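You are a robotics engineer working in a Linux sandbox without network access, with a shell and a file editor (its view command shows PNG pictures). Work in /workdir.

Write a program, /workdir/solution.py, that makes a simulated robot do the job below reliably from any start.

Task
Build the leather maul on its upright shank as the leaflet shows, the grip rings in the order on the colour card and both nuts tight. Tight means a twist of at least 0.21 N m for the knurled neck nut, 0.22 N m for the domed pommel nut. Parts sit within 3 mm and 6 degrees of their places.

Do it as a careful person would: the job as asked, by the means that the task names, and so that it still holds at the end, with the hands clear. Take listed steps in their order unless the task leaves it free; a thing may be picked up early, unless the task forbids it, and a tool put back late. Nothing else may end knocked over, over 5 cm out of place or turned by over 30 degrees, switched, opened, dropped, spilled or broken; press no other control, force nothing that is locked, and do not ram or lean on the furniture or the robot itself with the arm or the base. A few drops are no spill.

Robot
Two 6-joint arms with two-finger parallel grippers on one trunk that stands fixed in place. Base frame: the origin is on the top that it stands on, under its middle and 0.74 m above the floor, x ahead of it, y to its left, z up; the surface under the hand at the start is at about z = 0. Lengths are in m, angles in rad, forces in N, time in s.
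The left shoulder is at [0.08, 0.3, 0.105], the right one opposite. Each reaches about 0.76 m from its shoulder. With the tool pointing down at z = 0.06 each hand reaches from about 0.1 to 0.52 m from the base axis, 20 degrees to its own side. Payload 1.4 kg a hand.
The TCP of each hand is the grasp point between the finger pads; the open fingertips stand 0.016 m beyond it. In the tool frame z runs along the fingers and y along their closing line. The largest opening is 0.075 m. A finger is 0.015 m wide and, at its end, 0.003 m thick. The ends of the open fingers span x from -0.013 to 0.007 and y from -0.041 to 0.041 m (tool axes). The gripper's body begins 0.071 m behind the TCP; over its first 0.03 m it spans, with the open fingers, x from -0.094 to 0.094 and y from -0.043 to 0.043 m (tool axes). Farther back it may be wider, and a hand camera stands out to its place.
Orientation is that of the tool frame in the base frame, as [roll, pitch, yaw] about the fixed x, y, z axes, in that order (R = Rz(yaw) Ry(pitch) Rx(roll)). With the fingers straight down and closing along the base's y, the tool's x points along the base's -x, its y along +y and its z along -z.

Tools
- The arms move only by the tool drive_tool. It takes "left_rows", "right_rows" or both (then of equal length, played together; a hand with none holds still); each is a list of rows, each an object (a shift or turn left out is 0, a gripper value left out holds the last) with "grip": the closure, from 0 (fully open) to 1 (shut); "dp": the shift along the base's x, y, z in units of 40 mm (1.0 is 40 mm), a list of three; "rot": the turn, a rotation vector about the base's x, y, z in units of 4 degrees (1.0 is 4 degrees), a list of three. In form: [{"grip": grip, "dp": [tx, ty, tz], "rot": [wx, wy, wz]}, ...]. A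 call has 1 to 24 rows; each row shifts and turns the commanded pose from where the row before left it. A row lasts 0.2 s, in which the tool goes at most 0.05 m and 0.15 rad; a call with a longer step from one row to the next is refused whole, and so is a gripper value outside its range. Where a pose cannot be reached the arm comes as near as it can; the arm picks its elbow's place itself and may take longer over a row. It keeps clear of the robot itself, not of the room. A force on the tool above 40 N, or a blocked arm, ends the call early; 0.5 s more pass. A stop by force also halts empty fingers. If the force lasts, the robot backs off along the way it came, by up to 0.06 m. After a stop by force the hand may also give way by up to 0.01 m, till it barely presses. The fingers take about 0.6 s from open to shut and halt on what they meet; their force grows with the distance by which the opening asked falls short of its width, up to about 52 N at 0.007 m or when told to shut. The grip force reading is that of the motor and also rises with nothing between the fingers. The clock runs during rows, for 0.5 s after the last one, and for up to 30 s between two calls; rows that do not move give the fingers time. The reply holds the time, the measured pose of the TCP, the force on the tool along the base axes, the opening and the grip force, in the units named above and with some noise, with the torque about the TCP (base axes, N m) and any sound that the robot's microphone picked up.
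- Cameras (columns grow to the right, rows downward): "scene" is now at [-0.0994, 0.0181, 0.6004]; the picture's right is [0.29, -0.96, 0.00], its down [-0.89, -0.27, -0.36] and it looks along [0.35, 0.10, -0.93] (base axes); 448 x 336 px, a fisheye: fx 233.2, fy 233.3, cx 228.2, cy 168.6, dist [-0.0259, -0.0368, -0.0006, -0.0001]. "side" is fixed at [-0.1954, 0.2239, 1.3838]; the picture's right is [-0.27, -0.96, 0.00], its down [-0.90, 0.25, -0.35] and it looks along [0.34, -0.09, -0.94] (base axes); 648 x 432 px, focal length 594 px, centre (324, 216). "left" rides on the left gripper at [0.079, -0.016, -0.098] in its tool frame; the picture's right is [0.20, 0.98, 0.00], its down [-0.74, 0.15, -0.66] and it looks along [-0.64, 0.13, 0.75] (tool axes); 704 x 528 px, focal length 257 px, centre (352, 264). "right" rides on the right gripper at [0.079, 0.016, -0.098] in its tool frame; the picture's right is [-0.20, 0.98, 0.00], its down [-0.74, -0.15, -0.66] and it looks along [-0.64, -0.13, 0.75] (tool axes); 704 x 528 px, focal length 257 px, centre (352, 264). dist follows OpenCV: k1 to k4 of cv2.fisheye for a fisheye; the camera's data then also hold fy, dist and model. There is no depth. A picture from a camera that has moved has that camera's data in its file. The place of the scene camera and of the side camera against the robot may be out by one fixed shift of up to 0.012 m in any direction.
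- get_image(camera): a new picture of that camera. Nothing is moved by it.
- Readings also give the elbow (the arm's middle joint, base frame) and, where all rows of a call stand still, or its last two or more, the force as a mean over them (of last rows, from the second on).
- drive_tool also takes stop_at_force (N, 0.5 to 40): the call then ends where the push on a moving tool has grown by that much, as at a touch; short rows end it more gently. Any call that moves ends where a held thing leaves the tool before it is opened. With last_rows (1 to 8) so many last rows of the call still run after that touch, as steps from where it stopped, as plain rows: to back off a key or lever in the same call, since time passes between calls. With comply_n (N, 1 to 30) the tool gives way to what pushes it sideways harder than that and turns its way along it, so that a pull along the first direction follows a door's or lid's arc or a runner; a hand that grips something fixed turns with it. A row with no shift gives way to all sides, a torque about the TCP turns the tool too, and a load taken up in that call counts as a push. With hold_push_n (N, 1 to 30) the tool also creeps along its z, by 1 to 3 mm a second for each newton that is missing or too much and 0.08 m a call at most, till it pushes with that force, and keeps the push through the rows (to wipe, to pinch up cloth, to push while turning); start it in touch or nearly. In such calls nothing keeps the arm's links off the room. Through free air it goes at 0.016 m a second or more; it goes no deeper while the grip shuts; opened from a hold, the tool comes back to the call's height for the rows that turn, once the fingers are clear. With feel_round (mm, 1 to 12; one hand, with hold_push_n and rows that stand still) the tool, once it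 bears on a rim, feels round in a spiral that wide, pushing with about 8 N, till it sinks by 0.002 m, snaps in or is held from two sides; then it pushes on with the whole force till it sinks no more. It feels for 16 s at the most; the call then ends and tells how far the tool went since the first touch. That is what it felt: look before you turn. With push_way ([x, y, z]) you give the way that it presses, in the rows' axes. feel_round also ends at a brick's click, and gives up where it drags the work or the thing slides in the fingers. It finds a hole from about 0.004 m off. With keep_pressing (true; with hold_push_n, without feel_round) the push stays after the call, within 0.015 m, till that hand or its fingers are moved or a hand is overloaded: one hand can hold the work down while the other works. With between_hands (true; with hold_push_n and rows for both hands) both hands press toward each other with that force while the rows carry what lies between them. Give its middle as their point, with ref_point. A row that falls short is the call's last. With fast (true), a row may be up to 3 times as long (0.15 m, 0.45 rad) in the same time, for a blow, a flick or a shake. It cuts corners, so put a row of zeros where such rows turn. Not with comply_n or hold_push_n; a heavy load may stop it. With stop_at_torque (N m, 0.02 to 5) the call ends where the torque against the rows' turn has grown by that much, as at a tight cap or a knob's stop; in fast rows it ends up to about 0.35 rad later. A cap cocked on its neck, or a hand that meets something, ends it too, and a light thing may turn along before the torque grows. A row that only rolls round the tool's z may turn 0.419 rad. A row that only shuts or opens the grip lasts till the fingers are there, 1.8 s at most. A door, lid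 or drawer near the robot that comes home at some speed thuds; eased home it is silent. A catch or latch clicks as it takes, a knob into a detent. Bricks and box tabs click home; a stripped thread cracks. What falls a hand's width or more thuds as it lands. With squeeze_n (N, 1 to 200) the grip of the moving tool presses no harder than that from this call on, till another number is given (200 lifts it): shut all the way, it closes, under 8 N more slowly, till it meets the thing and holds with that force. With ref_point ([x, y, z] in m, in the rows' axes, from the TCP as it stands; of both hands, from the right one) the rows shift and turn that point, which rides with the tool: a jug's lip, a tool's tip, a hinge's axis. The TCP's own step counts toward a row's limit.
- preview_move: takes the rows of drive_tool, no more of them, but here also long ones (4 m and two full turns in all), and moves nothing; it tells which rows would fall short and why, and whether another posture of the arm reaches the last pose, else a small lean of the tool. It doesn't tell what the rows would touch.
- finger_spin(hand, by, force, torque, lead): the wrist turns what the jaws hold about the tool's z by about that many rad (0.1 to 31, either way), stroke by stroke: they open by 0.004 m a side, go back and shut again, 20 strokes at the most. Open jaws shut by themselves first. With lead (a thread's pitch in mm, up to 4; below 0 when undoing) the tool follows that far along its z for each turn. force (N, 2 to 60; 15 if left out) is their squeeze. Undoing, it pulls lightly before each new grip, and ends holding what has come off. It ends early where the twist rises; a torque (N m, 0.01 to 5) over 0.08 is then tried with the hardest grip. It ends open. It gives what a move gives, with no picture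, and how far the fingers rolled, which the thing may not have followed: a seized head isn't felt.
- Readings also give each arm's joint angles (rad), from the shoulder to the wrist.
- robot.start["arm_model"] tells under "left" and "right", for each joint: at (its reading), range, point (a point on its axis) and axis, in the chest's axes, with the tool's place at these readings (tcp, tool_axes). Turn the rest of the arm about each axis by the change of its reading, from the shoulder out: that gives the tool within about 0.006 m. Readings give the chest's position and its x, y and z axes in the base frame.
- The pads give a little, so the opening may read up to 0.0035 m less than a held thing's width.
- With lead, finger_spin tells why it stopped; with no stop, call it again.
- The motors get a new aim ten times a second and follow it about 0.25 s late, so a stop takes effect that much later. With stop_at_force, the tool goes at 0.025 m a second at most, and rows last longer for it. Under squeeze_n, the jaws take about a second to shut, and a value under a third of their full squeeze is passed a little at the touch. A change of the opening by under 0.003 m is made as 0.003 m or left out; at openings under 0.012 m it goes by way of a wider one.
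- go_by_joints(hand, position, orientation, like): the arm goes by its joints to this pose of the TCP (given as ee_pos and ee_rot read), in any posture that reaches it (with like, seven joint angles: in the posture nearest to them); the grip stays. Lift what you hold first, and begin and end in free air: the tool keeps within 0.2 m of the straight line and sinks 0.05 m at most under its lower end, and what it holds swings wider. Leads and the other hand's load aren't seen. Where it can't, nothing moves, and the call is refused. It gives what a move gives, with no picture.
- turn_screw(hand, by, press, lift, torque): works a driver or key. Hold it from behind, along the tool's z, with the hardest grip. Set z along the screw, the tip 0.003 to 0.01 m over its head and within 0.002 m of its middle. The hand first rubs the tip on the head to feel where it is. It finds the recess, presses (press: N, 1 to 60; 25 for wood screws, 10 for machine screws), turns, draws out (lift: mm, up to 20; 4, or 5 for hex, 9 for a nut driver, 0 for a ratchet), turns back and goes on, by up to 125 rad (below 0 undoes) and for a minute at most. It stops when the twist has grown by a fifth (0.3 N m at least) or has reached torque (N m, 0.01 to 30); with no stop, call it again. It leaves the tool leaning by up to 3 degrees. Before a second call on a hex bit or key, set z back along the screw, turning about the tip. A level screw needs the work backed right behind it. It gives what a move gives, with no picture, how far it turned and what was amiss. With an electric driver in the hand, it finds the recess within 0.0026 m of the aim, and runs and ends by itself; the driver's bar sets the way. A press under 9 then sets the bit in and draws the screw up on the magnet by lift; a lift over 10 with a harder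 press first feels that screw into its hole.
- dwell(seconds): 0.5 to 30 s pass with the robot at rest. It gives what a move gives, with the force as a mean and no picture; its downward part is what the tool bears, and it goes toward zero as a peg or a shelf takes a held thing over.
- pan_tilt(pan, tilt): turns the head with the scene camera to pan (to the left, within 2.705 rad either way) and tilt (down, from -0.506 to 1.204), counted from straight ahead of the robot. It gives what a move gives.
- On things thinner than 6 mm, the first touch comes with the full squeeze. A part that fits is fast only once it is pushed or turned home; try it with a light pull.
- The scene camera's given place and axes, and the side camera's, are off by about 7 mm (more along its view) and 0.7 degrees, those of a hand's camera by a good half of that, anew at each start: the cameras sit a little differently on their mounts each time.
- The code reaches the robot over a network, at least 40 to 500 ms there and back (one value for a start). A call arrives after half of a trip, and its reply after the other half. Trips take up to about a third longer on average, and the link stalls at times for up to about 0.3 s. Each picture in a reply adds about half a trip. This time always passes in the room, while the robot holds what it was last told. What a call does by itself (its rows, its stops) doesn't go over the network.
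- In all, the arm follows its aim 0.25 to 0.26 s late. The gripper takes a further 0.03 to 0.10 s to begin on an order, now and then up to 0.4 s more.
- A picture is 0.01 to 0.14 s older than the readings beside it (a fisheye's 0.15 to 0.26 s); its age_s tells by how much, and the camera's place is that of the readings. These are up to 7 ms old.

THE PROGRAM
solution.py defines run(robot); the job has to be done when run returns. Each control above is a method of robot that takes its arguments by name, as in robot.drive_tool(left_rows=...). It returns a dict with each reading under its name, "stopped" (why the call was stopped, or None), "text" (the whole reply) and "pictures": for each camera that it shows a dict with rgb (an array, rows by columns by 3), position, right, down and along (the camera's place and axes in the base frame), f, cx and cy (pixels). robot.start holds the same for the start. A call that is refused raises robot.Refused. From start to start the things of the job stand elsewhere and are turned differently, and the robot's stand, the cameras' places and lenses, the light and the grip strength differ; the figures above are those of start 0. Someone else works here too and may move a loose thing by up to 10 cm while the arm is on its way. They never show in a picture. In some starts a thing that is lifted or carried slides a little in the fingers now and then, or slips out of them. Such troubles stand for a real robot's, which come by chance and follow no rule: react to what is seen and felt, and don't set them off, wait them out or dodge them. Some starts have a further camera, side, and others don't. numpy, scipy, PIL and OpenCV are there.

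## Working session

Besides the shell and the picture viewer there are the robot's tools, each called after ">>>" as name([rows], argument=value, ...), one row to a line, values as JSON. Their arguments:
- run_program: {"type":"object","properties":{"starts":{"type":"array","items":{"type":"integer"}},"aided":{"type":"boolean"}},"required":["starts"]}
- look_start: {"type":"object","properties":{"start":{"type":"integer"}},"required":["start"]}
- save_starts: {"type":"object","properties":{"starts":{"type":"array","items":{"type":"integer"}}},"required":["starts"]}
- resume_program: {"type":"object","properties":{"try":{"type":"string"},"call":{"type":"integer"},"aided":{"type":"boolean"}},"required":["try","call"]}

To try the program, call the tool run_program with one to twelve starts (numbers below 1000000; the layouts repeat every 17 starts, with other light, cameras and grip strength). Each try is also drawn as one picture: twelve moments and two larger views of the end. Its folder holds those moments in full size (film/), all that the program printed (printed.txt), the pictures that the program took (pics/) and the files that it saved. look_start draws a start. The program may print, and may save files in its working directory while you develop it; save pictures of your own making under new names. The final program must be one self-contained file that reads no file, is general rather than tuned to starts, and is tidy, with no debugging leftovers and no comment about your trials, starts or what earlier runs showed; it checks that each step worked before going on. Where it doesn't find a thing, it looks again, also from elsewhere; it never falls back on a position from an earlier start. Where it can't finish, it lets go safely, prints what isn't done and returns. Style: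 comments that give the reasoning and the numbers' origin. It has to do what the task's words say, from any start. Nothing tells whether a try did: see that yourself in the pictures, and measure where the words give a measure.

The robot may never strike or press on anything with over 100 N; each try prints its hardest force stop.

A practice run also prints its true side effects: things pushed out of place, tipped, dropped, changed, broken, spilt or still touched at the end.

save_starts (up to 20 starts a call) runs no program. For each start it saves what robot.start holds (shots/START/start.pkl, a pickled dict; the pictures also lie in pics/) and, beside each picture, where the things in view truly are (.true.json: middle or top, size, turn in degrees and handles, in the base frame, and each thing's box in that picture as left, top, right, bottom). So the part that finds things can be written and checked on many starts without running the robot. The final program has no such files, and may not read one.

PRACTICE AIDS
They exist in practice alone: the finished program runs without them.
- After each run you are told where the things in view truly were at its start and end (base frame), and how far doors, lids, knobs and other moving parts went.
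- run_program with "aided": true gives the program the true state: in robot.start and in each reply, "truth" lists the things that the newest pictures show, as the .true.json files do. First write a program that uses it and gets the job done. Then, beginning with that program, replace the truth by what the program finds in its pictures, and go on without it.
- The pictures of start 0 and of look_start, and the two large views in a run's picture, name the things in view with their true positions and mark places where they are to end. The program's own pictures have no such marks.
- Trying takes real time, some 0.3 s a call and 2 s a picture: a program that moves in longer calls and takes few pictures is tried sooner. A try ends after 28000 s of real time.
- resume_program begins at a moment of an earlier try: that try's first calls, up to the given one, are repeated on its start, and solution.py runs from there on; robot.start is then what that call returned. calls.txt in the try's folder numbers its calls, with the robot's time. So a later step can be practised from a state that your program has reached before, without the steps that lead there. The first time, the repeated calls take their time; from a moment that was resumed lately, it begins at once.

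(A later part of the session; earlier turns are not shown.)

```bash
cd /workdir/src; wc -l p*.py; cat p7_job.py
```

```text
  237 p1_arm.py
  152 p2_room.py
  320 p3_see.py
  278 p4_map.py
  154 p5_move.py
  206 p6_look.py
  546 p7_job.py
 1893 total
from p6_look import *  # build


# ---------------------------------------------------------------------------- the job

FINGERTIPS = np.array([0, 0, 0.015])      # the point between the fingertips, in tool axes
PADS = np.array([0, 0, 0.007])            # the point that takes a nut on the shank
HOVER = 0.010                             # a part is lined up this far over the shank's tip
# The tool cannot stand upright as high as the tip, and from 35 degrees on its camera comes too
# near the table at a flat part. So parts are taken at a slant, and threaded at the same one.
SLANTS = np.array([30, 35, 25, 40]) * DEG
HEAD_SLANTS = np.array([55, 50, 45, 40, 35, 30]) * DEG
ANY_SLANTS = np.array([30, 20, 10, 0, -10, -20, -30]) * DEG
FIRST_TURN = 60 * DEG                     # lets the pommel's thread catch
# For each nut: the twist asked for (N m), its thread's lead, and how far over its final middle
# it is gripped at first and at last. The neck nut is gripped high, as the fingers have to stay
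# over the wide washer; the pommel is gripped low, as they would slip off its dome.
NUTS = {NECK_NUT: (0.21, 0.00175, 0.007, 0.0045), POMMEL: (0.22, 0.00125, 0.005, -0.001)}


class Load:
    """A part in a hand. `centre` and `axes` are its pose in tool axes, `home` the place, yaw and
    pitch at which it was taken."""

    def __init__(self, shape, centre, axes, home):
        self.shape, self.centre, self.axes, self.home = shape, centre, axes, home


def heading(R):
    """The level direction in which a tool with a level closing line leans."""
    return np.cross(R[..., 1], UP)


def opening(shape):
    return min(2 * shape.radius + 0.016, FULL_GAP)


class Builder(Finder):
    """Takes the parts, threads them on the shank and tightens the nuts."""

    def __init__(self, robot):
        super().__init__(robot, Map(robot.start))
        self.done = 0                     # parts that are on the shank, nuts only once tight
        self.lost_at = None               # where the present part was last known to be
        self.maybe_on = False             # whether it was let go or lost over the shank
        self.caution = 0.001              # space to be kept beside the balls that cover the hand
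        self.tried = []                   # arm, place and tool axes of each attempt at the present part

    # ---- planning

    def rate(self, arm, xy, path, yaw, pitch, shape, touching):
        """Merit, for each yaw and pitch, of taking the fingertips through `path`, which lists
        distance back from xy, height and added yaw. It is above 0 if the joints have room and
        nothing is touched."""
        R = np.array([aim(yaw + turned, pitch) for _, _, turned in path])
        points = np.array([at_height(xy, z) - back * heading(axes) for (back, z, _), axes in zip(path, R)])
        q, room = arm.solve(points - R @ FINGERTIPS, R)
        free = self.room.clearance(arm, q, opening(shape), touching, alone=True)
        return np.minimum((room - 0.05) / 0.25, (free - self.caution) / 0.015).min(0).clip(None, 1)

    def novelty(self, arm, xy, yaw, pitch):
        """An attempt that failed counts against those like it, so that the next one differs."""
        R, factor = aim(yaw, pitch), np.ones(np.shape(yaw))
        for other, place, before in self.tried:
            if other is arm and norm(place - xy) < 0.02:
                factor = factor * np.where(norm(rotvec(R @ before.T)) < 0.3, 0.4, 1)
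        return factor

    def best_yaws(self, arm, xy, path, pitches, shape, touching):
        """For each pitch the best yaw, as square to the arm as may be, and its merit."""
        aside = np.arange(-84, 85, 7) * DEG
        yaws = np.arctan2(*(xy - arm.foot[:2])[::-1]) + aside
        ways = grid(yaws, pitches).T
        merit = self.rate(arm, xy, path, *ways, shape, touching) * self.novelty(arm, xy, *ways)
        merit = merit.reshape(len(yaws), -1) * (1 - 0.15 * abs(aside[:, None]))
        return yaws[merit.argmax(0)], merit.max(0)

    def at_table(self, arm, xy, shape, pitches, touching):
        return self.best_yaws(arm, xy, [(0, shape.hold + rise, 0) for rise in (0, 0.03, 0.06)], pitches, shape, touching)

    def at_shank(self, arm, shape, pitches):
        on = TIP + shape.hold
        path = [(0.07, on + HOVER + 0.01, 0)]
        if shape is POMMEL:
            path += [(0, on + HOVER + 0.005, FIRST_TURN / 2), (0, on + HOVER, -FIRST_TURN / 2), (0.07, on, -FIRST_TURN / 2)]
        else:
            # Whether the fingers clear the rod is seen to when the part is let down.
            path += [(0, on + HOVER + 0.005, 0), (0.07, max(TIP - 0.06, self.room.built + shape.hold), 0)]
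        return self.best_yaws(arm, self.room.plate.xy, path, pitches, shape, self.room.plate)

    def direct_plan(self, xy, shape, touching):
        """Merit, arm, pitch and the yaws at table and shank for taking a part straight to its place."""
        pitches, plans = HEAD_SLANTS if shape is HEAD else SLANTS, []
        for arm in self.room.arms:
            there, take = self.at_table(arm, xy, shape, pitches, touching)
            here, thread = self.at_shank(arm, shape, pitches)
            merit = np.minimum(take, thread) * (1 - 0.08 * np.arange(len(pitches)))
            k = merit.argmax()
            plans.append((merit[k], arm, pitches[k], there[k], here[k]))
        return max(plans, key=lambda plan: plan[0])

    def free_spot(self, arm, thing, pitch, better_than):
        """Where this arm can set the part down so that it can then be taken to the shank, and the yaw."""
        # Between the arms' feet and the shank there is sure to be table.
        spots = grid(np.arange(0.14, 0.43, 0.02), np.arange(-0.34, 0.35, 0.02))
        space = self.room.distance(at_height(spots, 0), thing) - thing.shape.radius
        order = np.argsort(norm(spots - self.room.plate.xy) + 0.5 * abs(norm(spots - arm.foot[:2]) - 0.3) - 2 * space.clip(0, 0.05))
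        for xy in spots[order][space[order] > 0.025][:90:3]:
            yaw, merit = self.at_table(arm, xy, thing.shape, [pitch], thing)
            if merit[0] > 0.2 and self.direct_plan(xy, thing.shape, thing)[0] > better_than:
                return xy, yaw[0]
        return None

    def relay_plan(self, thing, better_than):
        """Arm, yaw and pitch for taking a part that cannot go straight to the shank, and the
        place and yaw for setting it down where it can; or None."""
        plans = []
        for arm in self.room.arms:
            yaws, merits = self.at_table(arm, thing.xy, thing.shape, ANY_SLANTS, thing)
            plans += [(merit, arm, yaw, pitch) for merit, yaw, pitch in zip(merits, yaws, ANY_SLANTS) if merit > 0]
        for _, arm, yaw, pitch in sorted(plans, key=lambda plan: -plan[0])[:6]:
            spot = self.free_spot(arm, thing, pitch, better_than)
            if spot:
                return arm, yaw, pitch, spot
        return None

    def swing_plan(self, shape, height):
        """Arm, pitch and the first and last yaw of the longest free clockwise swing round the
        shank, 110 degrees at most. The flatter the hand, the better its wrist lies for the twist."""
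        xy, plans = self.room.plate.xy, []
        path = [(0, height - 0.005, 0), (0, height + 0.005, 0), (0.02, height - 0.005, 0)]
        for pitch in np.array([55, 50, 45, 40]) * DEG:
            for arm in self.room.arms:
                yaws = np.arctan2(*(xy - arm.foot[:2])[::-1]) + np.arange(90, -91, -5) * DEG
                merit = self.rate(arm, xy, path, yaws, np.full(len(yaws), pitch), shape, self.room.plate)
                spans = [(k, k + steps) for steps in range(6, 23) for k in range(len(yaws) - steps)]
                spans = [(a, b) for a, b in spans if merit[a:b + 1].min() > 0.3]
                if spans:
                    a, b = max(spans, key=lambda span: span[1] - span[0] - 0.01 * abs(sum(span) + 1 - len(yaws)))
                    worth = (b - a) * self.novelty(arm, xy, yaws[[a, b]].mean(), pitch) - 4 * abs(norm(xy - arm.foot[:2]) - 0.3)
                    plans.append((worth, arm, pitch, yaws[[a, b]]))
        if not plans:
            raise Trouble(f"no hand can swing round the {shape.name}")
        return max(plans, key=lambda plan: plan[0])[1:]

    # ---- taking and setting down

    def holds(self, arm):
        """The pads give up to 3.5 mm; a part taken off its middle leaves a narrower gap."""
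        return bool(arm.load) and -0.004 < arm.gap - 2 * arm.load.shape.radius < 0.002

    def take(self, arm, index, thing, yaw, pitch):
        """Grip the part and lift it a little, after a last look at it from above."""
        room, shape, R = self.room, thing.shape, aim(yaw, pitch)
        self.tried.append((arm, thing.xy, R))
        down = at_height(thing.xy, shape.hold) - R @ FINGERTIPS
        postures = arm.solve(down + np.array([[0.0], [0.06]]) * UP, np.array([R, R]))[0]
        self.make_way(room.other(arm), postures)
        self.grip(arm, opening(shape))
        # The tall head fits into the picture only from farther off.
        if shape is not HEAD:
            self.go(arm, postures[1])
        if not (shape is not HEAD and thing in room.add_look(self.view(arm)) or self.inspect(arm, thing)):
            room.things, self.lost_at = [t for t in room.things if t is not thing], thing.xy
            raise Trouble(f"the {shape.name} is no longer where it was")
        if thing not in room.choices(index):
            raise Trouble(f"from close by that is not the {shape.name} wanted")
        if self.rate(arm, thing.xy, [(0, shape.hold, 0)], yaw, pitch, shape, thing) < -0.2:
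            raise Trouble(f"something has come in the way beside the {shape.name}")
        # This last sighting shares most of its errors with the posture that follows.
        centre = at_height(thing.sightings[-1].xy, shape.middle)
        down = at_height(centre, shape.hold) - R @ FINGERTIPS
        self.go(arm, arm.solve(down + 0.06 * UP, R)[0], within=0.1)
        self.slide(arm, down + 0.025 * UP, R)
        self.settle(arm, down + 0.025 * UP, R, 0.002, 2)
        self.slide(arm, down, R, step=0.008)
        self.settle(arm, down, R, 0.001, 3)
        note('take', shape.name, arm.hand, round(yaw / DEG), round(pitch / DEG), 'off', (arm.tool()[0] - down) * 1e3, 'map', (thing.xy - centre[:2]) * 1e3)  # dev
        if arm.tool()[0][2] > down[2] + 0.004:
            raise Trouble(f"the fingers do not get down beside the {shape.name}")
        room.things, self.lost_at = [t for t in room.things if t is not thing], thing.xy
        self.grip(arm, 0, squeeze=45 if shape is HEAD else 30)
        p, R = arm.tool()
        arm.load = Load(shape, (centre - p) @ R * [1, 0, 1], R.T, (thing.xy, yaw, pitch))
        if not self.holds(arm):
            arm.load = None
            raise Trouble(f"the fingers did not close on the {shape.name}")
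        self.slide(arm, p + 0.04 * UP, R)
        note('gap', arm.gap * 1e3)  # dev
        if not self.holds(arm):
            raise Trouble(f"the {shape.name} did not stay in the fingers")

    def set_down(self, arm, xy, yaw, pitch):
        """Stand the part on the table, and look at it there."""
        shape, R = arm.load.shape, aim(yaw, pitch)
        down = at_height(xy, shape.middle) - R @ arm.load.centre
        postures = arm.solve(down + np.array([[0.0], [0.05]]) * UP, np.array([R, R]))[0]
        self.make_way(self.room.other(arm), postures)
        self.go(arm, postures[1])
        self.slide(arm, down + 0.012 * UP, R)
        self.settle(arm, down + 0.012 * UP, R, 0.002, 2)
        self.slide(arm, down - 0.002 * UP, R, step=0.004)
        self.grip(arm, opening(shape))
        arm.load, self.lost_at = None, xy
        self.slide(arm, down + 0.06 * UP, R)
        self.room.add_look(self.view(arm))

    # ---- threading

    def post_watcher(self, arm, used):
        """Bring the other hand's camera to where it sees part and rod from the side, unlike the
        `used` postures; False if there is no such place."""
        room, watcher, now = self.room, self.room.other(arm), arm.q
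        p, R = arm.tool()
        lowered = arm.solve(p - 0.08 * UP, R)[0]
        points = at_height(room.plate.xy, TIP) + np.array([[0, 0, -0.03], [0, 0, 0.025]])

        def merit(ray):
            square = abs(unit(ray[:, :2]) @ R[:2, 1])
            slope = np.arcsin(-unit(ray)[:, 2])
            return (square > 0.6) * square * np.exp(-((norm(ray) - 0.17) / 0.15) ** 2 - ((slope - 0.25) / 0.5) ** 2)

        def leaves_room(q):
            arm.q = lowered
            free = room.clearance(watcher, q) > 0.02
            arm.q = now
            return free

        return self.look_at(watcher, points, merit, used, 0.09, leaves_room)

    def misalignment(self, arm, watched):
        """The level shift that brings the part over the rod, and where the rod stands. Each camera
        measures the rod against the part across its own line of sight, so its calibration drops
        out. What no camera shows is taken from the map."""
        room, load = self.room, arm.load
        p, R = arm.tool()
        centre = p + R @ load.centre
        lines, rod_at, part_at = [R[:, 1], heading(R)], np.zeros(2), np.zeros(2)
        for k, viewer in enumerate((arm, room.other(arm))[:1 + watched]):
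            view = self.view(viewer)
            rod = view.rod(room.plate.xy, max(room.built + 0.002, TIP - 0.055))
            # The fingers centre the part in their own camera's view.
            part = self.part_seen(arm, view) if k else 0
            note('   rod', viewer.hand, rod and rod * 1e3, 'range', norm(centre - view.p))  # dev
            dump(view, arm, room, rod or 0, part or 0, 0)  # dev
            if rod is not None and part is not None:
                lines[k], rod_at[k], part_at[k] = view.across(centre), rod, part
        rod_xy, part_xy = (np.linalg.solve(np.array(lines)[:, :2], offsets) for offsets in (rod_at, part_at))
        return at_height(room.plate.xy + rod_xy - centre[:2] - part_xy, 0), room.plate.xy + rod_xy

    def part_seen(self, arm, view):
        """How far across the view the bottom of the held part shows from where it should be; None
        if it does not show. It may have slid in the fingers, or turned about their closing line."""
        load = arm.load
        p, R = arm.tool()
        centre = p + R @ load.centre
        across = view.across(centre)
        near_finger = min((p + arm.finger(side) @ R.T for side in (1, -1)), key=lambda corners: norm(corners.mean(0) - view.p))
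        shifts = grid(np.arange(-0.01, 0.0101, 0.00025), np.arange(-0.01, 0.0101, 0.0005))
        tilts = np.arange(-15, 16, 3) * DEG
        axes = R @ turn(1, tilts) @ load.axes
        scores = np.array([view.seek(centre + load.shape.points @ each.T, shifts @ [across, UP], near_finger) for each in axes])
        # Of fits that are nearly as good, the one nearest to how the part was taken is likeliest.
        scores -= 0.05 * (norm(shifts) / 0.008) ** 2 + 0.04 * (tilts[:, None] / (12 * DEG)) ** 2
        tilt, k = np.unravel_index(scores.argmax(), scores.shape)
        note('   part', shifts[k] * 1e3, tilts[tilt] / DEG, scores.max())  # dev
        if scores.max() < 0.4:
            return None
        if abs(tilts[tilt]) > 10 * DEG:
            raise Trouble(f"the {load.shape.name} has turned in the fingers")
        return shifts[k, 0] - load.shape.middle * axes[tilt, :, 2] @ across

    def thread(self, arm, yaw, pitch):
        """Bring the part over the shank, line it up and start it down the rod. Returns where the
        TCP is when the part is level with the tip."""
        room, shape, R = self.room, arm.load.shape, aim(yaw, pitch)
        self.tried.append((arm, room.plate.xy, R))
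        over = at_height(room.plate.xy, TIP + HOVER + shape.middle)
        behind = over - R @ arm.load.centre - 0.07 * heading(R) + 0.008 * UP
        self.make_way(room.other(arm), arm.solve(over - R @ arm.load.centre, R)[0][None])
        self.go(arm, arm.solve(behind, R)[0])
        self.settle(arm, behind, R, 0.003, 2)
        yaw += FIRST_TURN / 2 * (shape is POMMEL)
        R = aim(yaw, pitch)
        hover = over - R @ arm.load.centre
        self.slide(arm, hover, R)
        # Pressing 12 mm past a miss takes about 4 N, and leaves the hand within 3 mm of the tip.
        depth, posts = 0.008 if shape is POMMEL else 0.012, []
        for _ in range(3):
            watched = self.post_watcher(arm, posts)
            posts.append(room.other(arm).q)
            for _ in range(3):
                self.settle(arm, hover, R, 0.0015, 3)
                shift, rod = self.misalignment(arm, watched)
                hover = at_height(arm.tool()[0] + shift, hover[2])
                note('align', shift * 1e3)  # dev
                if norm(shift) < 0.004:
                    break
            touch = hover - HOVER * UP
            self.settle(arm, touch + 0.006 * UP, R, 0.0006, 5)
            note('aimed', (arm.tool()[0] - touch) * 1e3)  # dev
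            true_state(self, arm)  # dev
            self.slide(arm, touch - depth * UP, R, step=0.0016)
            sunk = touch[2] - arm.tool()[0][2]
            note('sunk', sunk * 1e3, (arm.tool()[0] - touch) * 1e3, arm.force)  # dev
            if not self.holds(arm):
                raise Trouble(f"the {shape.name} left the fingers")
            if self.catches(arm, yaw, pitch) if shape is POMMEL else sunk > 0.006:
                room.plate.xy = (room.plate.xy + rod) / 2
                return touch
            self.slide(arm, hover, R, step=0.005)
        raise Trouble(f"the {shape.name} does not go on the shank")

    def catches(self, arm, yaw, pitch):
        """The pommel's blind hole takes only 4 mm of the rod, too little to tell from a miss. So
        it gets a first turn while it is pressed on, and then has to withstand a light pull."""
        self.park(self.room.other(arm))
        p, R = arm.tool()
        checkpoint(self, 'catch')  # dev
        self.orbit(arm, p + R @ arm.load.centre, arm.load.centre, (yaw, yaw - FIRST_TURN), pitch)
        p, R = arm.tool()
        self.slide(arm, p + 0.016 * UP, R, step=0.004)
        lifted = arm.tool()[0][2] - p[2]
        note('pulled', lifted * 1e3, arm.force)  # dev
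        if lifted < 0.004:
            self.slide(arm, arm.tool()[0] - 0.012 * UP, R)
        return lifted < 0.004

    def let_down(self, arm, touch, yaw, pitch):
        """Take the part as far down as the gripper's body allows; it slides the rest by itself."""
        # The body begins 0.086 behind the fingertips; from 53 degrees on it passes behind the rod.
        depth = TIP - self.room.built - 0.002
        if pitch < 53 * DEG:
            depth = min(depth, 0.07 / np.cos(pitch) - 0.005 + arm.load.shape.hold)
        while touch[2] - arm.tool()[0][2] < depth - 0.004:
            before = arm.tool()[0][2]
            self.slide(arm, at_height(touch, max(before - 0.03, touch[2] - depth)), aim(yaw, pitch), step=0.006)
            if before - arm.tool()[0][2] < 0.002 or norm(arm.force) > 15:
                break
        note('let down', (touch[2] - arm.tool()[0][2]) * 1e3, depth * 1e3, arm.force)  # dev

    def orbit(self, arm, centre, point, yaws, pitch):
        """Swing the hand round the upright through `centre`, where it keeps its own `point`.
        Returns why it was cut short, or None."""
        yaws = np.linspace(*yaws, int(abs(yaws[1] - yaws[0]) / 0.13) + 2)[1:]
        R = aim(yaws, np.full(len(yaws), pitch))
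        return self.follow(arm, arm.solve(centre - R @ point, R)[0])

    def let_go(self, arm):
        """Open and draw back level, which takes the fingers off the rod."""
        self.grip(arm, FULL_GAP)
        arm.load = None
        p, R = arm.tool()
        self.slide(arm, p - 0.07 * heading(R) + 0.005 * UP, R)

    def mount(self, index):
        """Get one part from the table onto the shank. Returns the arm that did it, or None if the
        part has only been brought within reach."""
        shape = ORDER[index]
        things = self.find(index, self.lost_at)
        if not things:
            self.maybe_on = True
            raise Trouble(f"the {shape.name} is nowhere to be seen")
        thing = max(things, key=lambda thing: self.direct_plan(thing.xy, shape, thing)[0])
        merit, arm, pitch, there, here = self.direct_plan(thing.xy, shape, thing)
        note('plan', index, shape.name, thing.xy, merit, arm.hand)  # dev
        relay = merit < 0.15 and self.relay_plan(thing, max(2 * merit, 0.1))
        if relay:
            arm, yaw, pitch, spot = relay
            note('relay', thing.xy, spot[0])  # dev
            self.take(arm, index, thing, yaw, pitch)
            self.set_down(arm, *spot, pitch)
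            return None
        if merit <= 0:
            # The balls stand out beyond the hand by some millimetres, which may then be used.
            self.caution = max(self.caution - 0.002, -0.005)
            raise Trouble(f"the {shape.name} is out of reach")
        self.take(arm, index, thing, there, pitch)
        touch = self.thread(arm, here, pitch)
        self.maybe_on = True
        if shape is not POMMEL:
            self.let_down(arm, touch, here, pitch)
        self.let_go(arm)
        return arm

    # ---- at the shank

    def close_in(self, shape, centre):
        """Bring open fingers round a part on the shank. Returns arm, pitch and swing."""
        arm, pitch, yaws = self.swing_plan(shape, centre[2])
        note('close in', arm.hand, pitch / DEG, yaws / DEG)  # dev
        R = aim(np.linspace(*yaws, 7), np.full(7, pitch))
        self.tried.append((arm, centre[:2], R[3]))
        self.make_way(self.room.other(arm), arm.solve(centre - R @ PADS, R)[0])
        there, R = centre - R[3] @ PADS, R[3]
        self.grip(arm, opening(shape))
        self.go(arm, arm.solve(there - 0.06 * heading(R) + 0.01 * UP, R)[0])
        self.slide(arm, there, R)
        return arm, pitch, yaws

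    def press_home(self, index, rise):
        """Carry a part that sticks on the rod down to its seat; False if the fingers find only the rod."""
        shape = ORDER[index]
        arm = self.close_in(shape, at_height(self.room.plate.xy, SEATS[index] + shape.height + rise))[0]
        self.grip(arm, 0, squeeze=20)
        p, R = arm.tool()
        found = arm.gap > shape.radius
        if found:
            self.slide(arm, p - (rise + 0.004) * UP, R, step=0.004)
        self.let_go(arm)
        return found

    def stroke(self, arm, shape, centre, yaws, pitch):
        """Swing back with open fingers, shut them and swing forward. Returns the gap at the grip
        and the twist at the end, which is None if the fingers slipped off."""
        R = aim(yaws[0], pitch)
        back = np.arctan2(*(heading(arm.tool()[1]) @ turn(2, yaws[0]))[1::-1])
        stopped = self.orbit(arm, centre, PADS, (yaws[0] + back, yaws[0]), pitch)
        if stopped:
            raise Trouble(f"the {arm.hand} hand cannot swing round the {shape.name} ({stopped})")
        self.settle(arm, centre - R @ PADS, R, 0.0015, 3)
        self.grip(arm, 0, squeeze=200)
        gap, twist = arm.gap, None
        if abs(gap - 2 * shape.radius) < 0.005 and not self.orbit(arm, centre, PADS, yaws, pitch):
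            twist = arm.torque[2]
        note('stroke', round((yaws[0] - yaws[1]) / DEG), gap * 1e3, arm.gap * 1e3, twist, arm.force, (arm.tool()[0] + arm.tool()[1] @ PADS - centre) * 1e3, self.robot.log[-1][2].get(arm.hand + '_gripper_force'))  # dev
        true_nut(self, arm, shape)  # dev
        self.grip(arm, opening(shape))
        return gap, twist

    def tighten(self, index):
        """Run a nut down in long strokes and tighten it in short ones, with the hardest grip.
        On a tight nut the fingers slip round at about 0.35 N m, which the thread bears. No stroke
        is stopped by torque, since the wound-up arm would then spring back and loosen the nut."""
        shape = ORDER[index]
        wanted, lead, first, last = NUTS[shape]
        seat = at_height(self.room.plate.xy, SEATS[index] + shape.middle)
        arm, pitch, long = self.close_in(shape, seat + first * UP)
        short = long.mean() + np.array([13, -13]) * DEG
        # Strokes on the loose nut show the joints' friction, 0.06 N m or so, which is taken off.
        loose, tight, turns, lift = [0.06], [], 0, 0
        while turns < 11 and len(tight) < 9 and sum(twist > wanted + 0.04 for twist in tight[1:]) < 2:
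            yaws = short if tight else long
            gap, twist = self.stroke(arm, shape, seat + (max(first - lead * turns, last) + lift) * UP, yaws, pitch)
            turns += (yaws[0] - yaws[1]) / (2 * np.pi)
            if gap < shape.radius:
                self.let_go(arm)
                self.not_on(index)
            # A gap wider than the nut is that of the washer under it.
            lift += 0.0015 * (gap > 2 * shape.radius + 0.005)
            if twist is not None and twist < np.median(loose) + 0.1:
                loose, tight = loose + [twist], []
            else:
                tight.append(0 if twist is None else twist - np.median(loose))
        self.let_go(arm)
        if sum(twist > wanted for twist in tight[1:]) < 2:
            raise Trouble(f"the {shape.name} does not get tight")
        return arm

    # ---- the whole

    def not_on(self, index):
        self.room.built, self.maybe_on, self.lost_at = SEATS[index], False, self.room.plate.xy
        raise Trouble(f"the {ORDER[index].name} is not on the shank")

    def put_on(self, index):
        """One attempt at a place in the order; whether the part is then there for good."""
        shape = ORDER[index]
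        arm = None if self.maybe_on else self.mount(index)
        if not self.maybe_on:
            return False
        self.room.built = SEATS[index + 1]
        if shape in NUTS:
            checkpoint(self, 'tighten')  # dev
            # Gap and twist tell that a nut is on and tight; a picture adds whether it is down.
            rise = self.rise(index, self.tighten(index))
            if rise is not None and rise > SEATED:
                print(f"The {shape.name} is tight, but seems to stand {1000 * rise:.0f} mm over its seat.")
            return True
        rise = self.rise(index, arm)
        if rise is None:
            self.not_on(index)
        if rise > SEATED and self.press_home(index, rise):
            raise Trouble(f"the {shape.name} stuck {1000 * rise:.0f} mm over its seat")
        return True

    def recover(self):
        """After a fault: get the hands empty and out of the way, an empty one first. A part that
        is not yet on the rod goes back to where it was taken."""
        for arm in sorted(self.room.arms, key=lambda arm: bool(arm.load)):
            p, R = arm.tool()
            at_shank = bool(self.room.plate) and norm(p[:2] - self.room.plate.xy) < 0.04
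            if arm.load and not self.maybe_on and (self.holds(arm) if at_shank else arm.gap > 0.005):
                if at_shank:
                    over = at_height(p, max(p[2], TIP + HOVER + arm.load.shape.middle - (R @ arm.load.centre)[2]))
                    self.settle(arm, over, R, 0.003)
                    self.slide(arm, over - 0.07 * heading(R), R)
                self.set_down(arm, *arm.load.home)
            else:
                if arm.load:
                    arm.load, self.lost_at, self.maybe_on = None, p[:2], at_shank
                if at_shank:
                    self.let_go(arm)
                self.grip(arm, FULL_GAP)
                if p[2] < 0.06:
                    self.slide(arm, at_height(p, 0.08), R)
            self.park(arm)

    def prepare(self):
        self.raise_hands()
        self.find_fixtures()
        self.survey()
        self.read_card()
        if all(self.room.assign(0)):
            self.room.things = [thing for thing in self.room.things if thing.sightings]
        self.room.adjust()

    def build(self):
        while self.done < len(ORDER):
            for attempt in range(12):
                checkpoint(self, self.done)  # dev
                try:
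                    if attempt:
                        self.recover()
                    if self.put_on(self.done):
                        break
                except Trouble as trouble:
                    print(f"Trying again: {trouble}.")
            else:
                raise Trouble(f"the {ORDER[self.done].name} could not be put on")
            self.done += 1
            self.lost_at, self.maybe_on, self.caution, self.tried = None, False, 0.001, []


def run(robot):
    builder = Builder(robot)
    try:
        builder.prepare()
        builder.build()
    except Trouble as trouble:
        print(f"Stopped: {trouble}. Not done: {', '.join(shape.name for shape in ORDER[builder.done:])}.")
    for _ in range(3):
        try:
            return builder.recover()
        except Trouble as trouble:
            print(f"While clearing the hands: {trouble}.")
```

```bash
cd /workdir/src; cat p1_arm.py p2_room.py
```

```text
import cv2
import numpy as np
from scipy.ndimage import maximum_filter
from scipy.optimize import linear_sum_assignment
from scipy.spatial.distance import cdist
from scipy.spatial.transform import Rotation

UP = np.array([0.0, 0.0, 1.0])
DEG = np.pi / 180
from dev_note import note, checkpoint, dump, dump_seat, true_state, true_nut  # dev


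class Trouble(Exception):
    """A step that did not work; the text says which."""


# ---------------------------------------------------------------------------- geometry

def norm(v):
    return np.linalg.norm(v, axis=-1)


def unit(v):
    return v / np.maximum(norm(v), 1e-12)[..., None]


def rot(vector):
    return Rotation.from_rotvec(vector).as_matrix()


def rotvec(R):
    return Rotation.from_matrix(R).as_rotvec()


def turn(axis, angle):
    """Rotations about x, y or z (0, 1, 2) for an array of angles."""
    i, j = (axis + 1) % 3, (axis + 2) % 3
    R = np.zeros(np.shape(angle) + (3, 3))
    R[..., axis, axis] = 1
    R[..., i, i] = R[..., j, j] = np.cos(angle)
    R[..., j, i] = np.sin(angle)
    R[..., i, j] = -R[..., j, i]
    return R


def aim(yaw, pitch):
    """Tool axes with the closing line level and the fingers `pitch` up from straight down,
    leaning toward the compass direction `yaw`."""
    return turn(2, yaw) @ turn(1, np.pi - pitch)


def at_height(xy, z):
    xy = np.asarray(xy)[..., :2]
    return np.concatenate([xy, np.zeros(xy.shape[:-1] + (1,)) + np.asarray(z)[..., None]], -1)


def grid(*axes):
    return np.stack(np.meshgrid(*axes, indexing="ij"), -1).reshape(-1, len(axes))


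def picture_pose(picture):
    axes = np.array([picture["right"], picture["down"], picture["along"]]).T
    return np.array(picture["position"], float), Rotation.from_matrix(axes).as_matrix()


# ---------------------------------------------------------------------------- one arm

# Balls that cover the gripper, as x, y, z, radius in tool axes: the data sheet's spans, and
# the fingers' taper as the hand's own camera shows it. A finger's y counts from its pad.
FINGER_BALLS = np.array([[-0.003, 0.002, 0.010, 0.009], [-0.005, 0.004, -0.006, 0.012],
                         [-0.012, 0.008, -0.028, 0.017], [-0.008, 0.013, -0.058, 0.019],
                         [-0.045, 0.013, -0.058, 0.024]])
BODY_BALLS = np.array([[-0.019, 0.022, -0.092, 0.028], [-0.019, -0.022, -0.092, 0.028],
                       [-0.069, 0.022, -0.092, 0.028], [-0.069, -0.022, -0.092, 0.028],
                       [-0.044, 0.0, -0.125, 0.036], [-0.044, 0.0, -0.170, 0.055]])
FULL_GAP = 0.075
# Corners of the last 36 mm of a finger, from its outline in the hand's own pictures.
FINGER_END = np.array([[5.2, 0.5, 16], [5.2, 3.5, 16], [-7.4, 0.5, 16], [-7.4, 3.5, 16],
                       [-8.2, 0.5, -20], [6.1, 0.5, -20], [6.1, 8.6, -20]]) / 1000


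class Arm:
    """Kinematics of one arm, as read and as it truly stands.

    Joint angles q always mean readings. The true pose differs from the read one by degrees
    and centimetres; `errors` describes that and is estimated from the arm's own pictures:
    6 joint offsets, sag per N m of joints 2 to 4, shift (3) and tilt (2) of the foot, and
    shift (3) and turn (3) of the camera on its mount. USUAL and SPREAD are the mean and the
    scatter that such fits give for this make of arm; its foot leans back by a degree.
    """

    USUAL = np.r_[np.zeros(6), 0.06 * DEG, np.zeros(6), -1 * DEG, np.zeros(6)]
    SPREAD = np.r_[np.array([0.7, 1.2, 1.2, 3, 1.5, 3, 0.05, 0.15, 0.35]) * DEG, 0.015, 0.008, 0.006,
                   [0.45 * DEG] * 2, [0.004] * 3, [0.35 * DEG] * 3]
    AXES = (2, 1, 1, 1, 0, 2)

    def __init__(self, start, hand):
        self.hand = hand
        self.errors = self.USUAL
        self.load = None
        self._measure(start["arm_model"][hand], np.array(start["chest position"]))
        self.read(start)
        p, R = self.fk(self.q)
        eye, eye_axes = picture_pose(start["pictures"][hand])
        self.eye, self.eye_axes = R.T @ (eye - p), R.T @ eye_axes
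        self.poses = self._free_poses()

    def _measure(self, model, chest):
        """Link vectors, from the maker's model turned back to where the arm stands straight up."""
        used = [i for i, axis in enumerate(model["axis"]) if np.any(axis)]
        axes, points = unit(np.array(model["axis"])[used]), np.array(model["point"])[used] + chest
        tcp = np.array(model["tcp"]) + chest
        straight = np.array([0, 0, 0, 0, np.pi / 2, 0])
        for i in reversed(range(6)):
            R = rot(axes[i] * (straight[i] - model["at"][used[i]]))
            tcp = points[i] + R @ (tcp - points[i])
            points[i + 1:] = points[i] + (points[i + 1:] - points[i]) @ R.T
            axes[i + 1:] = axes[i + 1:] @ R.T
        sign = np.sign(axes[range(6), self.AXES])
        self.limits = np.sort((np.array(model["range"])[used] - straight[:, None]) * sign[:, None])
        wrist = [points[5, 0], 0, points[4, 2]]
        nodes = np.array([points[0] * [1, 1, 0], *points[1:4], wrist, wrist, tcp])
        nodes[:, 1] = points[0, 1]
        self.foot, self.links = nodes[0], np.diff(nodes, axis=0)

    def _free_poses(self):
        """A fixed spread of postures above the table, to look from and to route through."""
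        low = [0.10, -110 * DEG, 0.10, -70 * DEG, -15 * DEG, -20 * DEG]
        high = [0.45, 110 * DEG, 0.40, 70 * DEG, 65 * DEG, 20 * DEG]
        reach, bearing, z, yaw, pitch, roll = np.random.default_rng(0).uniform(low, high, (30000, 6)).T
        p = self.foot + np.c_[reach * np.cos(bearing), reach * np.sin(bearing), z]
        q, room = self.ik(p, aim(bearing + yaw, pitch) @ turn(2, roll))
        # Nothing is known of the room beside and behind the table, so the hand stays over it.
        return q[(room > 0.12) & (abs(p[:, 1]) < 0.52) & (p[:, 0] > 0.08)]

    def read(self, reply):
        R = Rotation.from_euler("xyz", reply[self.hand + "_ee_rot"]).as_matrix()
        self.q = self.ik(np.array(reply[self.hand + "_ee_pos"]), R)[0]
        self.gap = reply[self.hand + "_finger_gap"]
        self.force = np.array(reply[self.hand + "_force"])
        self.torque = np.array(reply[self.hand + "_wrist_torque"])

    def _chain(self, q):
        """Places of foot, joints and TCP, and the tool's axes."""
        R, points = np.eye(3), [self.foot + np.zeros(q.shape[:-1] + (3,))]
        for i, axis in enumerate(self.AXES):
            R = R @ turn(axis, q[..., i])
            points.append(points[-1] + R @ self.links[i])
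        return np.stack(points, -2), R

    def fk(self, q):
        points, R = self._chain(q)
        return points[..., -1, :], R

    def ik(self, p, R):
        """Elbow-up joint angles, and the room (rad) left to the nearest limit."""
        wrist = p - R @ self.links[5] - self.foot
        q1 = np.arctan2(wrist[..., 1], wrist[..., 0])
        M = turn(2, -q1) @ R
        lean = np.arctan2(M[..., 0, 2], M[..., 2, 2]) % (2 * np.pi)
        q5 = -np.arcsin(np.clip(M[..., 1, 2], -1, 1))
        q6 = np.arctan2(M[..., 1, 0], M[..., 1, 1])
        x = norm(wrist[..., :2]) - self.links[0, 0] - self.links[3, 2] * np.sin(lean)
        z = wrist[..., 2] - self.links[0, 2] - self.links[3, 2] * np.cos(lean)
        a, b = norm(self.links[1:3])
        bend = np.arccos(np.clip((x * x + z * z - a * a - b * b) / (2 * a * b), -1, 1))
        q2 = np.arctan2(x, z) - np.arctan2(b * np.sin(bend), a + b * np.cos(bend))
        q3 = bend - np.arctan2(self.links[2, 0], self.links[2, 2])
        q = np.stack([q1, q2, q3, lean - q2 - q3, q5, q6], -1)
        return q, self.room(q)

    def room(self, q):
        # Under 0.55 rad on joint 3 the elbow is nearly straight and the arm steers badly.
        return np.minimum(np.minimum(q - self.limits[:, 0], self.limits[:, 1] - q).min(-1), q[..., 2] - 0.55)

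    def _bend(self, q, errors):
        """True joint angles less read ones. Weights (N m at full lever) are rough guesses for an
        arm of this size; the estimated sag makes up for them."""
        hand = 1.3 * np.sin(q[..., 1:4].sum(-1))
        forearm = 4.8 * np.sin(q[..., 1:3].sum(-1) + np.arctan2(self.links[2, 0], self.links[2, 2]))
        upper_arm = 8.0 * np.sin(q[..., 1])
        bend = np.zeros(q.shape) + errors[:6]
        bend[..., 1:4] += errors[6:9] * np.stack([hand + forearm + upper_arm, hand + forearm, hand], -1)
        return bend

    def skeleton(self, q, errors=None):
        errors = self.errors if errors is None else errors
        points, R = self._chain(q + self._bend(q, errors))
        tilt = rot([*errors[12:14], 0])
        return self.foot + errors[9:12] + (points - self.foot) @ tilt.T, tilt @ R

    def tool(self, q=None, errors=None):
        """Where the TCP truly is, and the tool's true axes."""
        points, R = self.skeleton(self.q if q is None else q, errors)
        return points[..., -1, :], R

    def camera(self, q=None, errors=None):
        errors = self.errors if errors is None else errors
        p, R = self.tool(q, errors)
        return p + R @ (self.eye + errors[14:17]), R @ rot(errors[17:20]) @ self.eye_axes

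    def solve(self, p, R):
        """Readings at which the tool truly stands at p, R, and their room."""
        tilt = rot([*self.errors[12:14], 0])
        true, room = self.ik(self.foot + (p - self.foot - self.errors[9:12]) @ tilt, tilt.T @ R)
        q = true - self._bend(true - self._bend(true, self.errors), self.errors)
        return q, np.minimum(room + 0.1, self.room(q))

    def frames(self, q, points):
        """Whether the camera at each posture has each point in the part of its picture that the
        fingers leave free, and the lines from the camera to the points."""
        eye, axes = self.camera(q)
        rays = points - eye[..., None, :]
        local = rays @ axes
        across, down = np.moveaxis(local[..., :2] / np.maximum(local[..., 2:], 1e-3), -1, 0)
        return (abs(across) < 1.2) & (down > -0.88) & (down < np.where(abs(across) > 0.7, 0, -0.3)), rays

    def finger(self, side):
        """Corners of a finger's end (side 1 or -1) in tool axes."""
        return (FINGER_END + [0, self.gap / 2, 0]) * [1, side, 1]

    def hand_balls(self, gap):
        """Fingers first, then body, camera and what is carried."""
        finger = FINGER_BALLS + [0, gap / 2, 0, 0]
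        balls = [finger, finger * [1, -1, 1, 1], BODY_BALLS, [[*self.eye, 0.024]]]
        if self.load:
            balls.append([[*self.load.centre, self.load.shape.bulk]])
        return np.concatenate(balls)

    def balls(self, q=None, gap=None):
        """Centres and radii of balls that cover the hand and then, five each, forearm and upper arm."""
        points, R = self.skeleton(self.q if q is None else q)
        hand = self.hand_balls(self.gap if gap is None else gap)
        along = np.linspace(1, 0.2, 5)[:, None]
        centres = [points[..., 6:, :] + hand[:, :3] @ np.swapaxes(R, -1, -2)]
        centres += [points[..., [i], :] * (1 - along) + points[..., [i + 1], :] * along for i in (2, 1)]
        return np.concatenate(centres, -2), np.r_[hand[:, 3], [0.045] * 10]
from p1_arm import *  # build


# ---------------------------------------------------------------------------- the things

class Shape:
    """A turned part, given by the radius of the bore in its top face and by its outline as
    (radius, height) pairs, all in mm."""

    def __init__(self, name, bore, *outline):
        self.name, self.bore = name, bore / 1000
        self.profile = np.array(outline) / 1000
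        self.radius, self.height = self.profile.max(0)
        self.middle = self.height / 2
        # Fingertips go almost down to the table, but take the tall head above its middle.
        self.hold = 0.003 if self.height < 0.03 else 0.04
        self.bulk = np.hypot(self.radius, self.height / 2)
        angle = np.linspace(0, 2 * np.pi, 48, endpoint=False)
        self.points = np.array([[r * np.cos(a), r * np.sin(a), z - self.middle]
                                for r, z in self.profile for a in angle])


# Sizes of the kit, measured in calibrated pictures.
HEAD = Shape("head", 6.2, (25, 0), (28, 3), (28, 57), (25, 60))
WIDE_WASHER = Shape("wide washer", 6, (22, 0), (23, 1), (23, 7), (22, 8))
NECK_NUT = Shape("neck nut", 5.6, (15.5, 0), (16.3, 1), (16.3, 13), (15.5, 14))
RING = Shape("ring", 4.2, (15, 0), (16, 1), (16, 9), (15, 10))
SMALL_WASHER = Shape("small washer", 4.2, (15, 0), (16, 1), (16, 7), (15, 8))
POMMEL = Shape("pommel nut", 0, (14, 0), (17, 4), (18, 10), (17, 15), (14, 19), (7, 22))
# The leaflet's order, from the bottom up.
ORDER = [HEAD, WIDE_WASHER, NECK_NUT] + [RING] * 9 + [SMALL_WASHER, POMMEL]
PLATE = np.array([0.09, 0.12, 0.008])    # the board under the socket
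SOCKET_TOP = 0.020
SEATS = SOCKET_TOP + np.cumsum([0] + [shape.height for shape in ORDER])
TIP = 0.211                              # height of the shank's upper end
ROD = 0.004                              # radius of its upper half
LEAN = 30 * DEG                          # card and leaflet lean back by this
ARMS_APART = 0.04                        # the robot itself keeps its arms this far apart


class Box:
    """An upright box. `size` is along its heading, across it, and up."""

    def __init__(self, xy, yaw, size):
        self.xy, self.yaw, self.size = np.array(xy, float), yaw, np.array(size)

    def local(self, points):
        return (points - at_height(self.xy, 0)) @ turn(2, self.yaw)

    def distance(self, points):
        return norm(np.maximum(abs(self.local(points)) - self.size * [0.5, 0.5, 1], 0))


class Sign(Box):
    """Card or leaflet: a sheet that leans back over its foot and faces against its heading."""

    def distance(self, points):
        x, _, z = np.moveaxis(self.local(points), -1, 0)
        return np.maximum(super().distance(points), z * np.sin(LEAN) - (x + self.size[0] / 2) * np.cos(LEAN))

    def face(self, right, up):
        """Points of the sheet, counted from the middle of its lower edge."""
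        local = np.stack(np.broadcast_arrays(up * np.sin(LEAN) - self.size[0] / 2, -right, up * np.cos(LEAN)), -1)
        return at_height(self.xy, 0) + local @ turn(2, self.yaw).T


CARD_SIZE = (0.100, 0.200, 0.135)
LEAFLET_SIZE = (0.193, 0.420, 0.265)
# The card's nine colour stripes, from number 1 at the head end: 0.064 wide, 0.01 high.
STRIPES = 0.0305 + 0.01137 * np.arange(9)
STRIPE_MIDDLE = 0.004


class Room:
    """What is known to stand on the table, and how far points are from it."""

    def __init__(self, start):
        self.arms = [Arm(start, hand) for hand in ("left", "right")]
        self.things = []
        self.card = self.leaflet = self.plate = None
        self.base_plates = [Box(arm.foot[:2], 0, (0.072, 0.2, 0.006)) for arm in self.arms]
        self.guarded = [Box(arm.foot[:2], 0, (0.075, 0.215, 0.06)) for arm in self.arms]
        self.built = SOCKET_TOP           # how high the shank is filled
        # Until the survey is done, the head's camera and each arm can be 25 mm out.
        self.doubt = 0.04

    def other(self, arm):
        return self.arms[arm is self.arms[0]]

    def posts(self, skip=None):
        """Upright cylinders as x, y, radius, top."""
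        posts = [(-0.02, 0, 0.06, 0.25), (-0.07, 0, 0.06, 0.7)]      # the head's mast leans back
        posts += [(*thing.xy, thing.shape.radius, thing.shape.height) for thing in self.things if thing is not skip]
        if self.plate and skip is not self.plate:
            # The socket, then head, grip and rod with the 2 to 3 mm that they can lean.
            steps = (0.033, SOCKET_TOP), (0.03, min(self.built, SEATS[2])), (0.019, self.built), (ROD + 0.003, TIP)
            posts += [(*self.plate.xy, *step) for step in steps]
        return np.array(posts)

    def distance(self, points, skip=None):
        """Distance to all but the table top and the arms."""
        posts = self.posts(skip)
        nearest = cylinder_distance(points, posts)
        return np.minimum(nearest, self.box_distance(points))

    def box_distance(self, points):
        boxes = (self.card, self.leaflet, self.plate, *self.base_plates)
        return np.min([box.distance(points) for box in boxes if box], 0)

    def arm_distance(self, points, arm):
        centres, radii = arm.balls()
        nearest = (cdist(points.reshape(-1, 3), centres) - radii).min(1).reshape(points.shape[:-1])
        return np.minimum(nearest, self.base_distance(points, arm))

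    @staticmethod
    def base_distance(points, arm):
        return cylinder_distance(points, np.array([[*arm.foot[:2], 0.055, 0.155]]))

    def guard_distance(self, points):
        """The robot refuses to bring a hand nearer to its feet than this, as preview_move tells."""
        return np.min([box.distance(points) for box in self.guarded] + [self.base_distance(points, arm) for arm in self.arms], 0)

    def clearance(self, arm, q, gap=None, touching=None, alone=False):
        """Free space around the arm at postures q. With `touching`, fingers and load may meet
        that thing and the table; with `alone`, the other arm is taken to be out of the way."""
        centres, radii = arm.balls(q, gap)
        hand = len(radii) - 10
        free = np.minimum(self.distance(centres) - self.doubt, centres[..., 2])
        if touching:
            working = list(range(2 * len(FINGER_BALLS))) + [hand - 1] * bool(arm.load)
            free[..., working] = self.distance(centres[..., working, :], touching)
        if not alone:
            free = np.minimum(free, self.arm_distance(centres, self.other(arm)) - ARMS_APART)
        upper_arm = norm(centres[..., :hand, None, :] - centres[..., None, -5:, :]).min(-1) - 0.035
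        own = np.minimum(upper_arm, self.guard_distance(centres[..., :hand, :]))
        free[..., :hand] = np.minimum(free[..., :hand], own)
        return (free - radii).min(-1)

    def in_sight(self, arm, q, points, stop_short=0.035):
        """Whether the camera of the arm at posture q has a free line to each point."""
        eye = arm.camera(q)[0]
        rays = points - eye
        samples = eye + np.linspace(0.02, norm(rays) - stop_short, 40)[..., None] * unit(rays)
        free = np.minimum(self.distance(samples), self.arm_distance(samples, self.other(arm)))
        return np.minimum(free, self.base_distance(samples, arm)).min(0) > 0


def cylinder_distance(points, posts):
    flat = points.reshape(-1, 3)
    beside = np.maximum(cdist(flat[:, :2], posts[:, :2]) - posts[:, 2], 0)
    above = np.maximum(flat[:, 2:] - posts[:, 3], 0)
    return np.sqrt((beside * beside + above * above).min(1)).reshape(points.shape[:-1])
```

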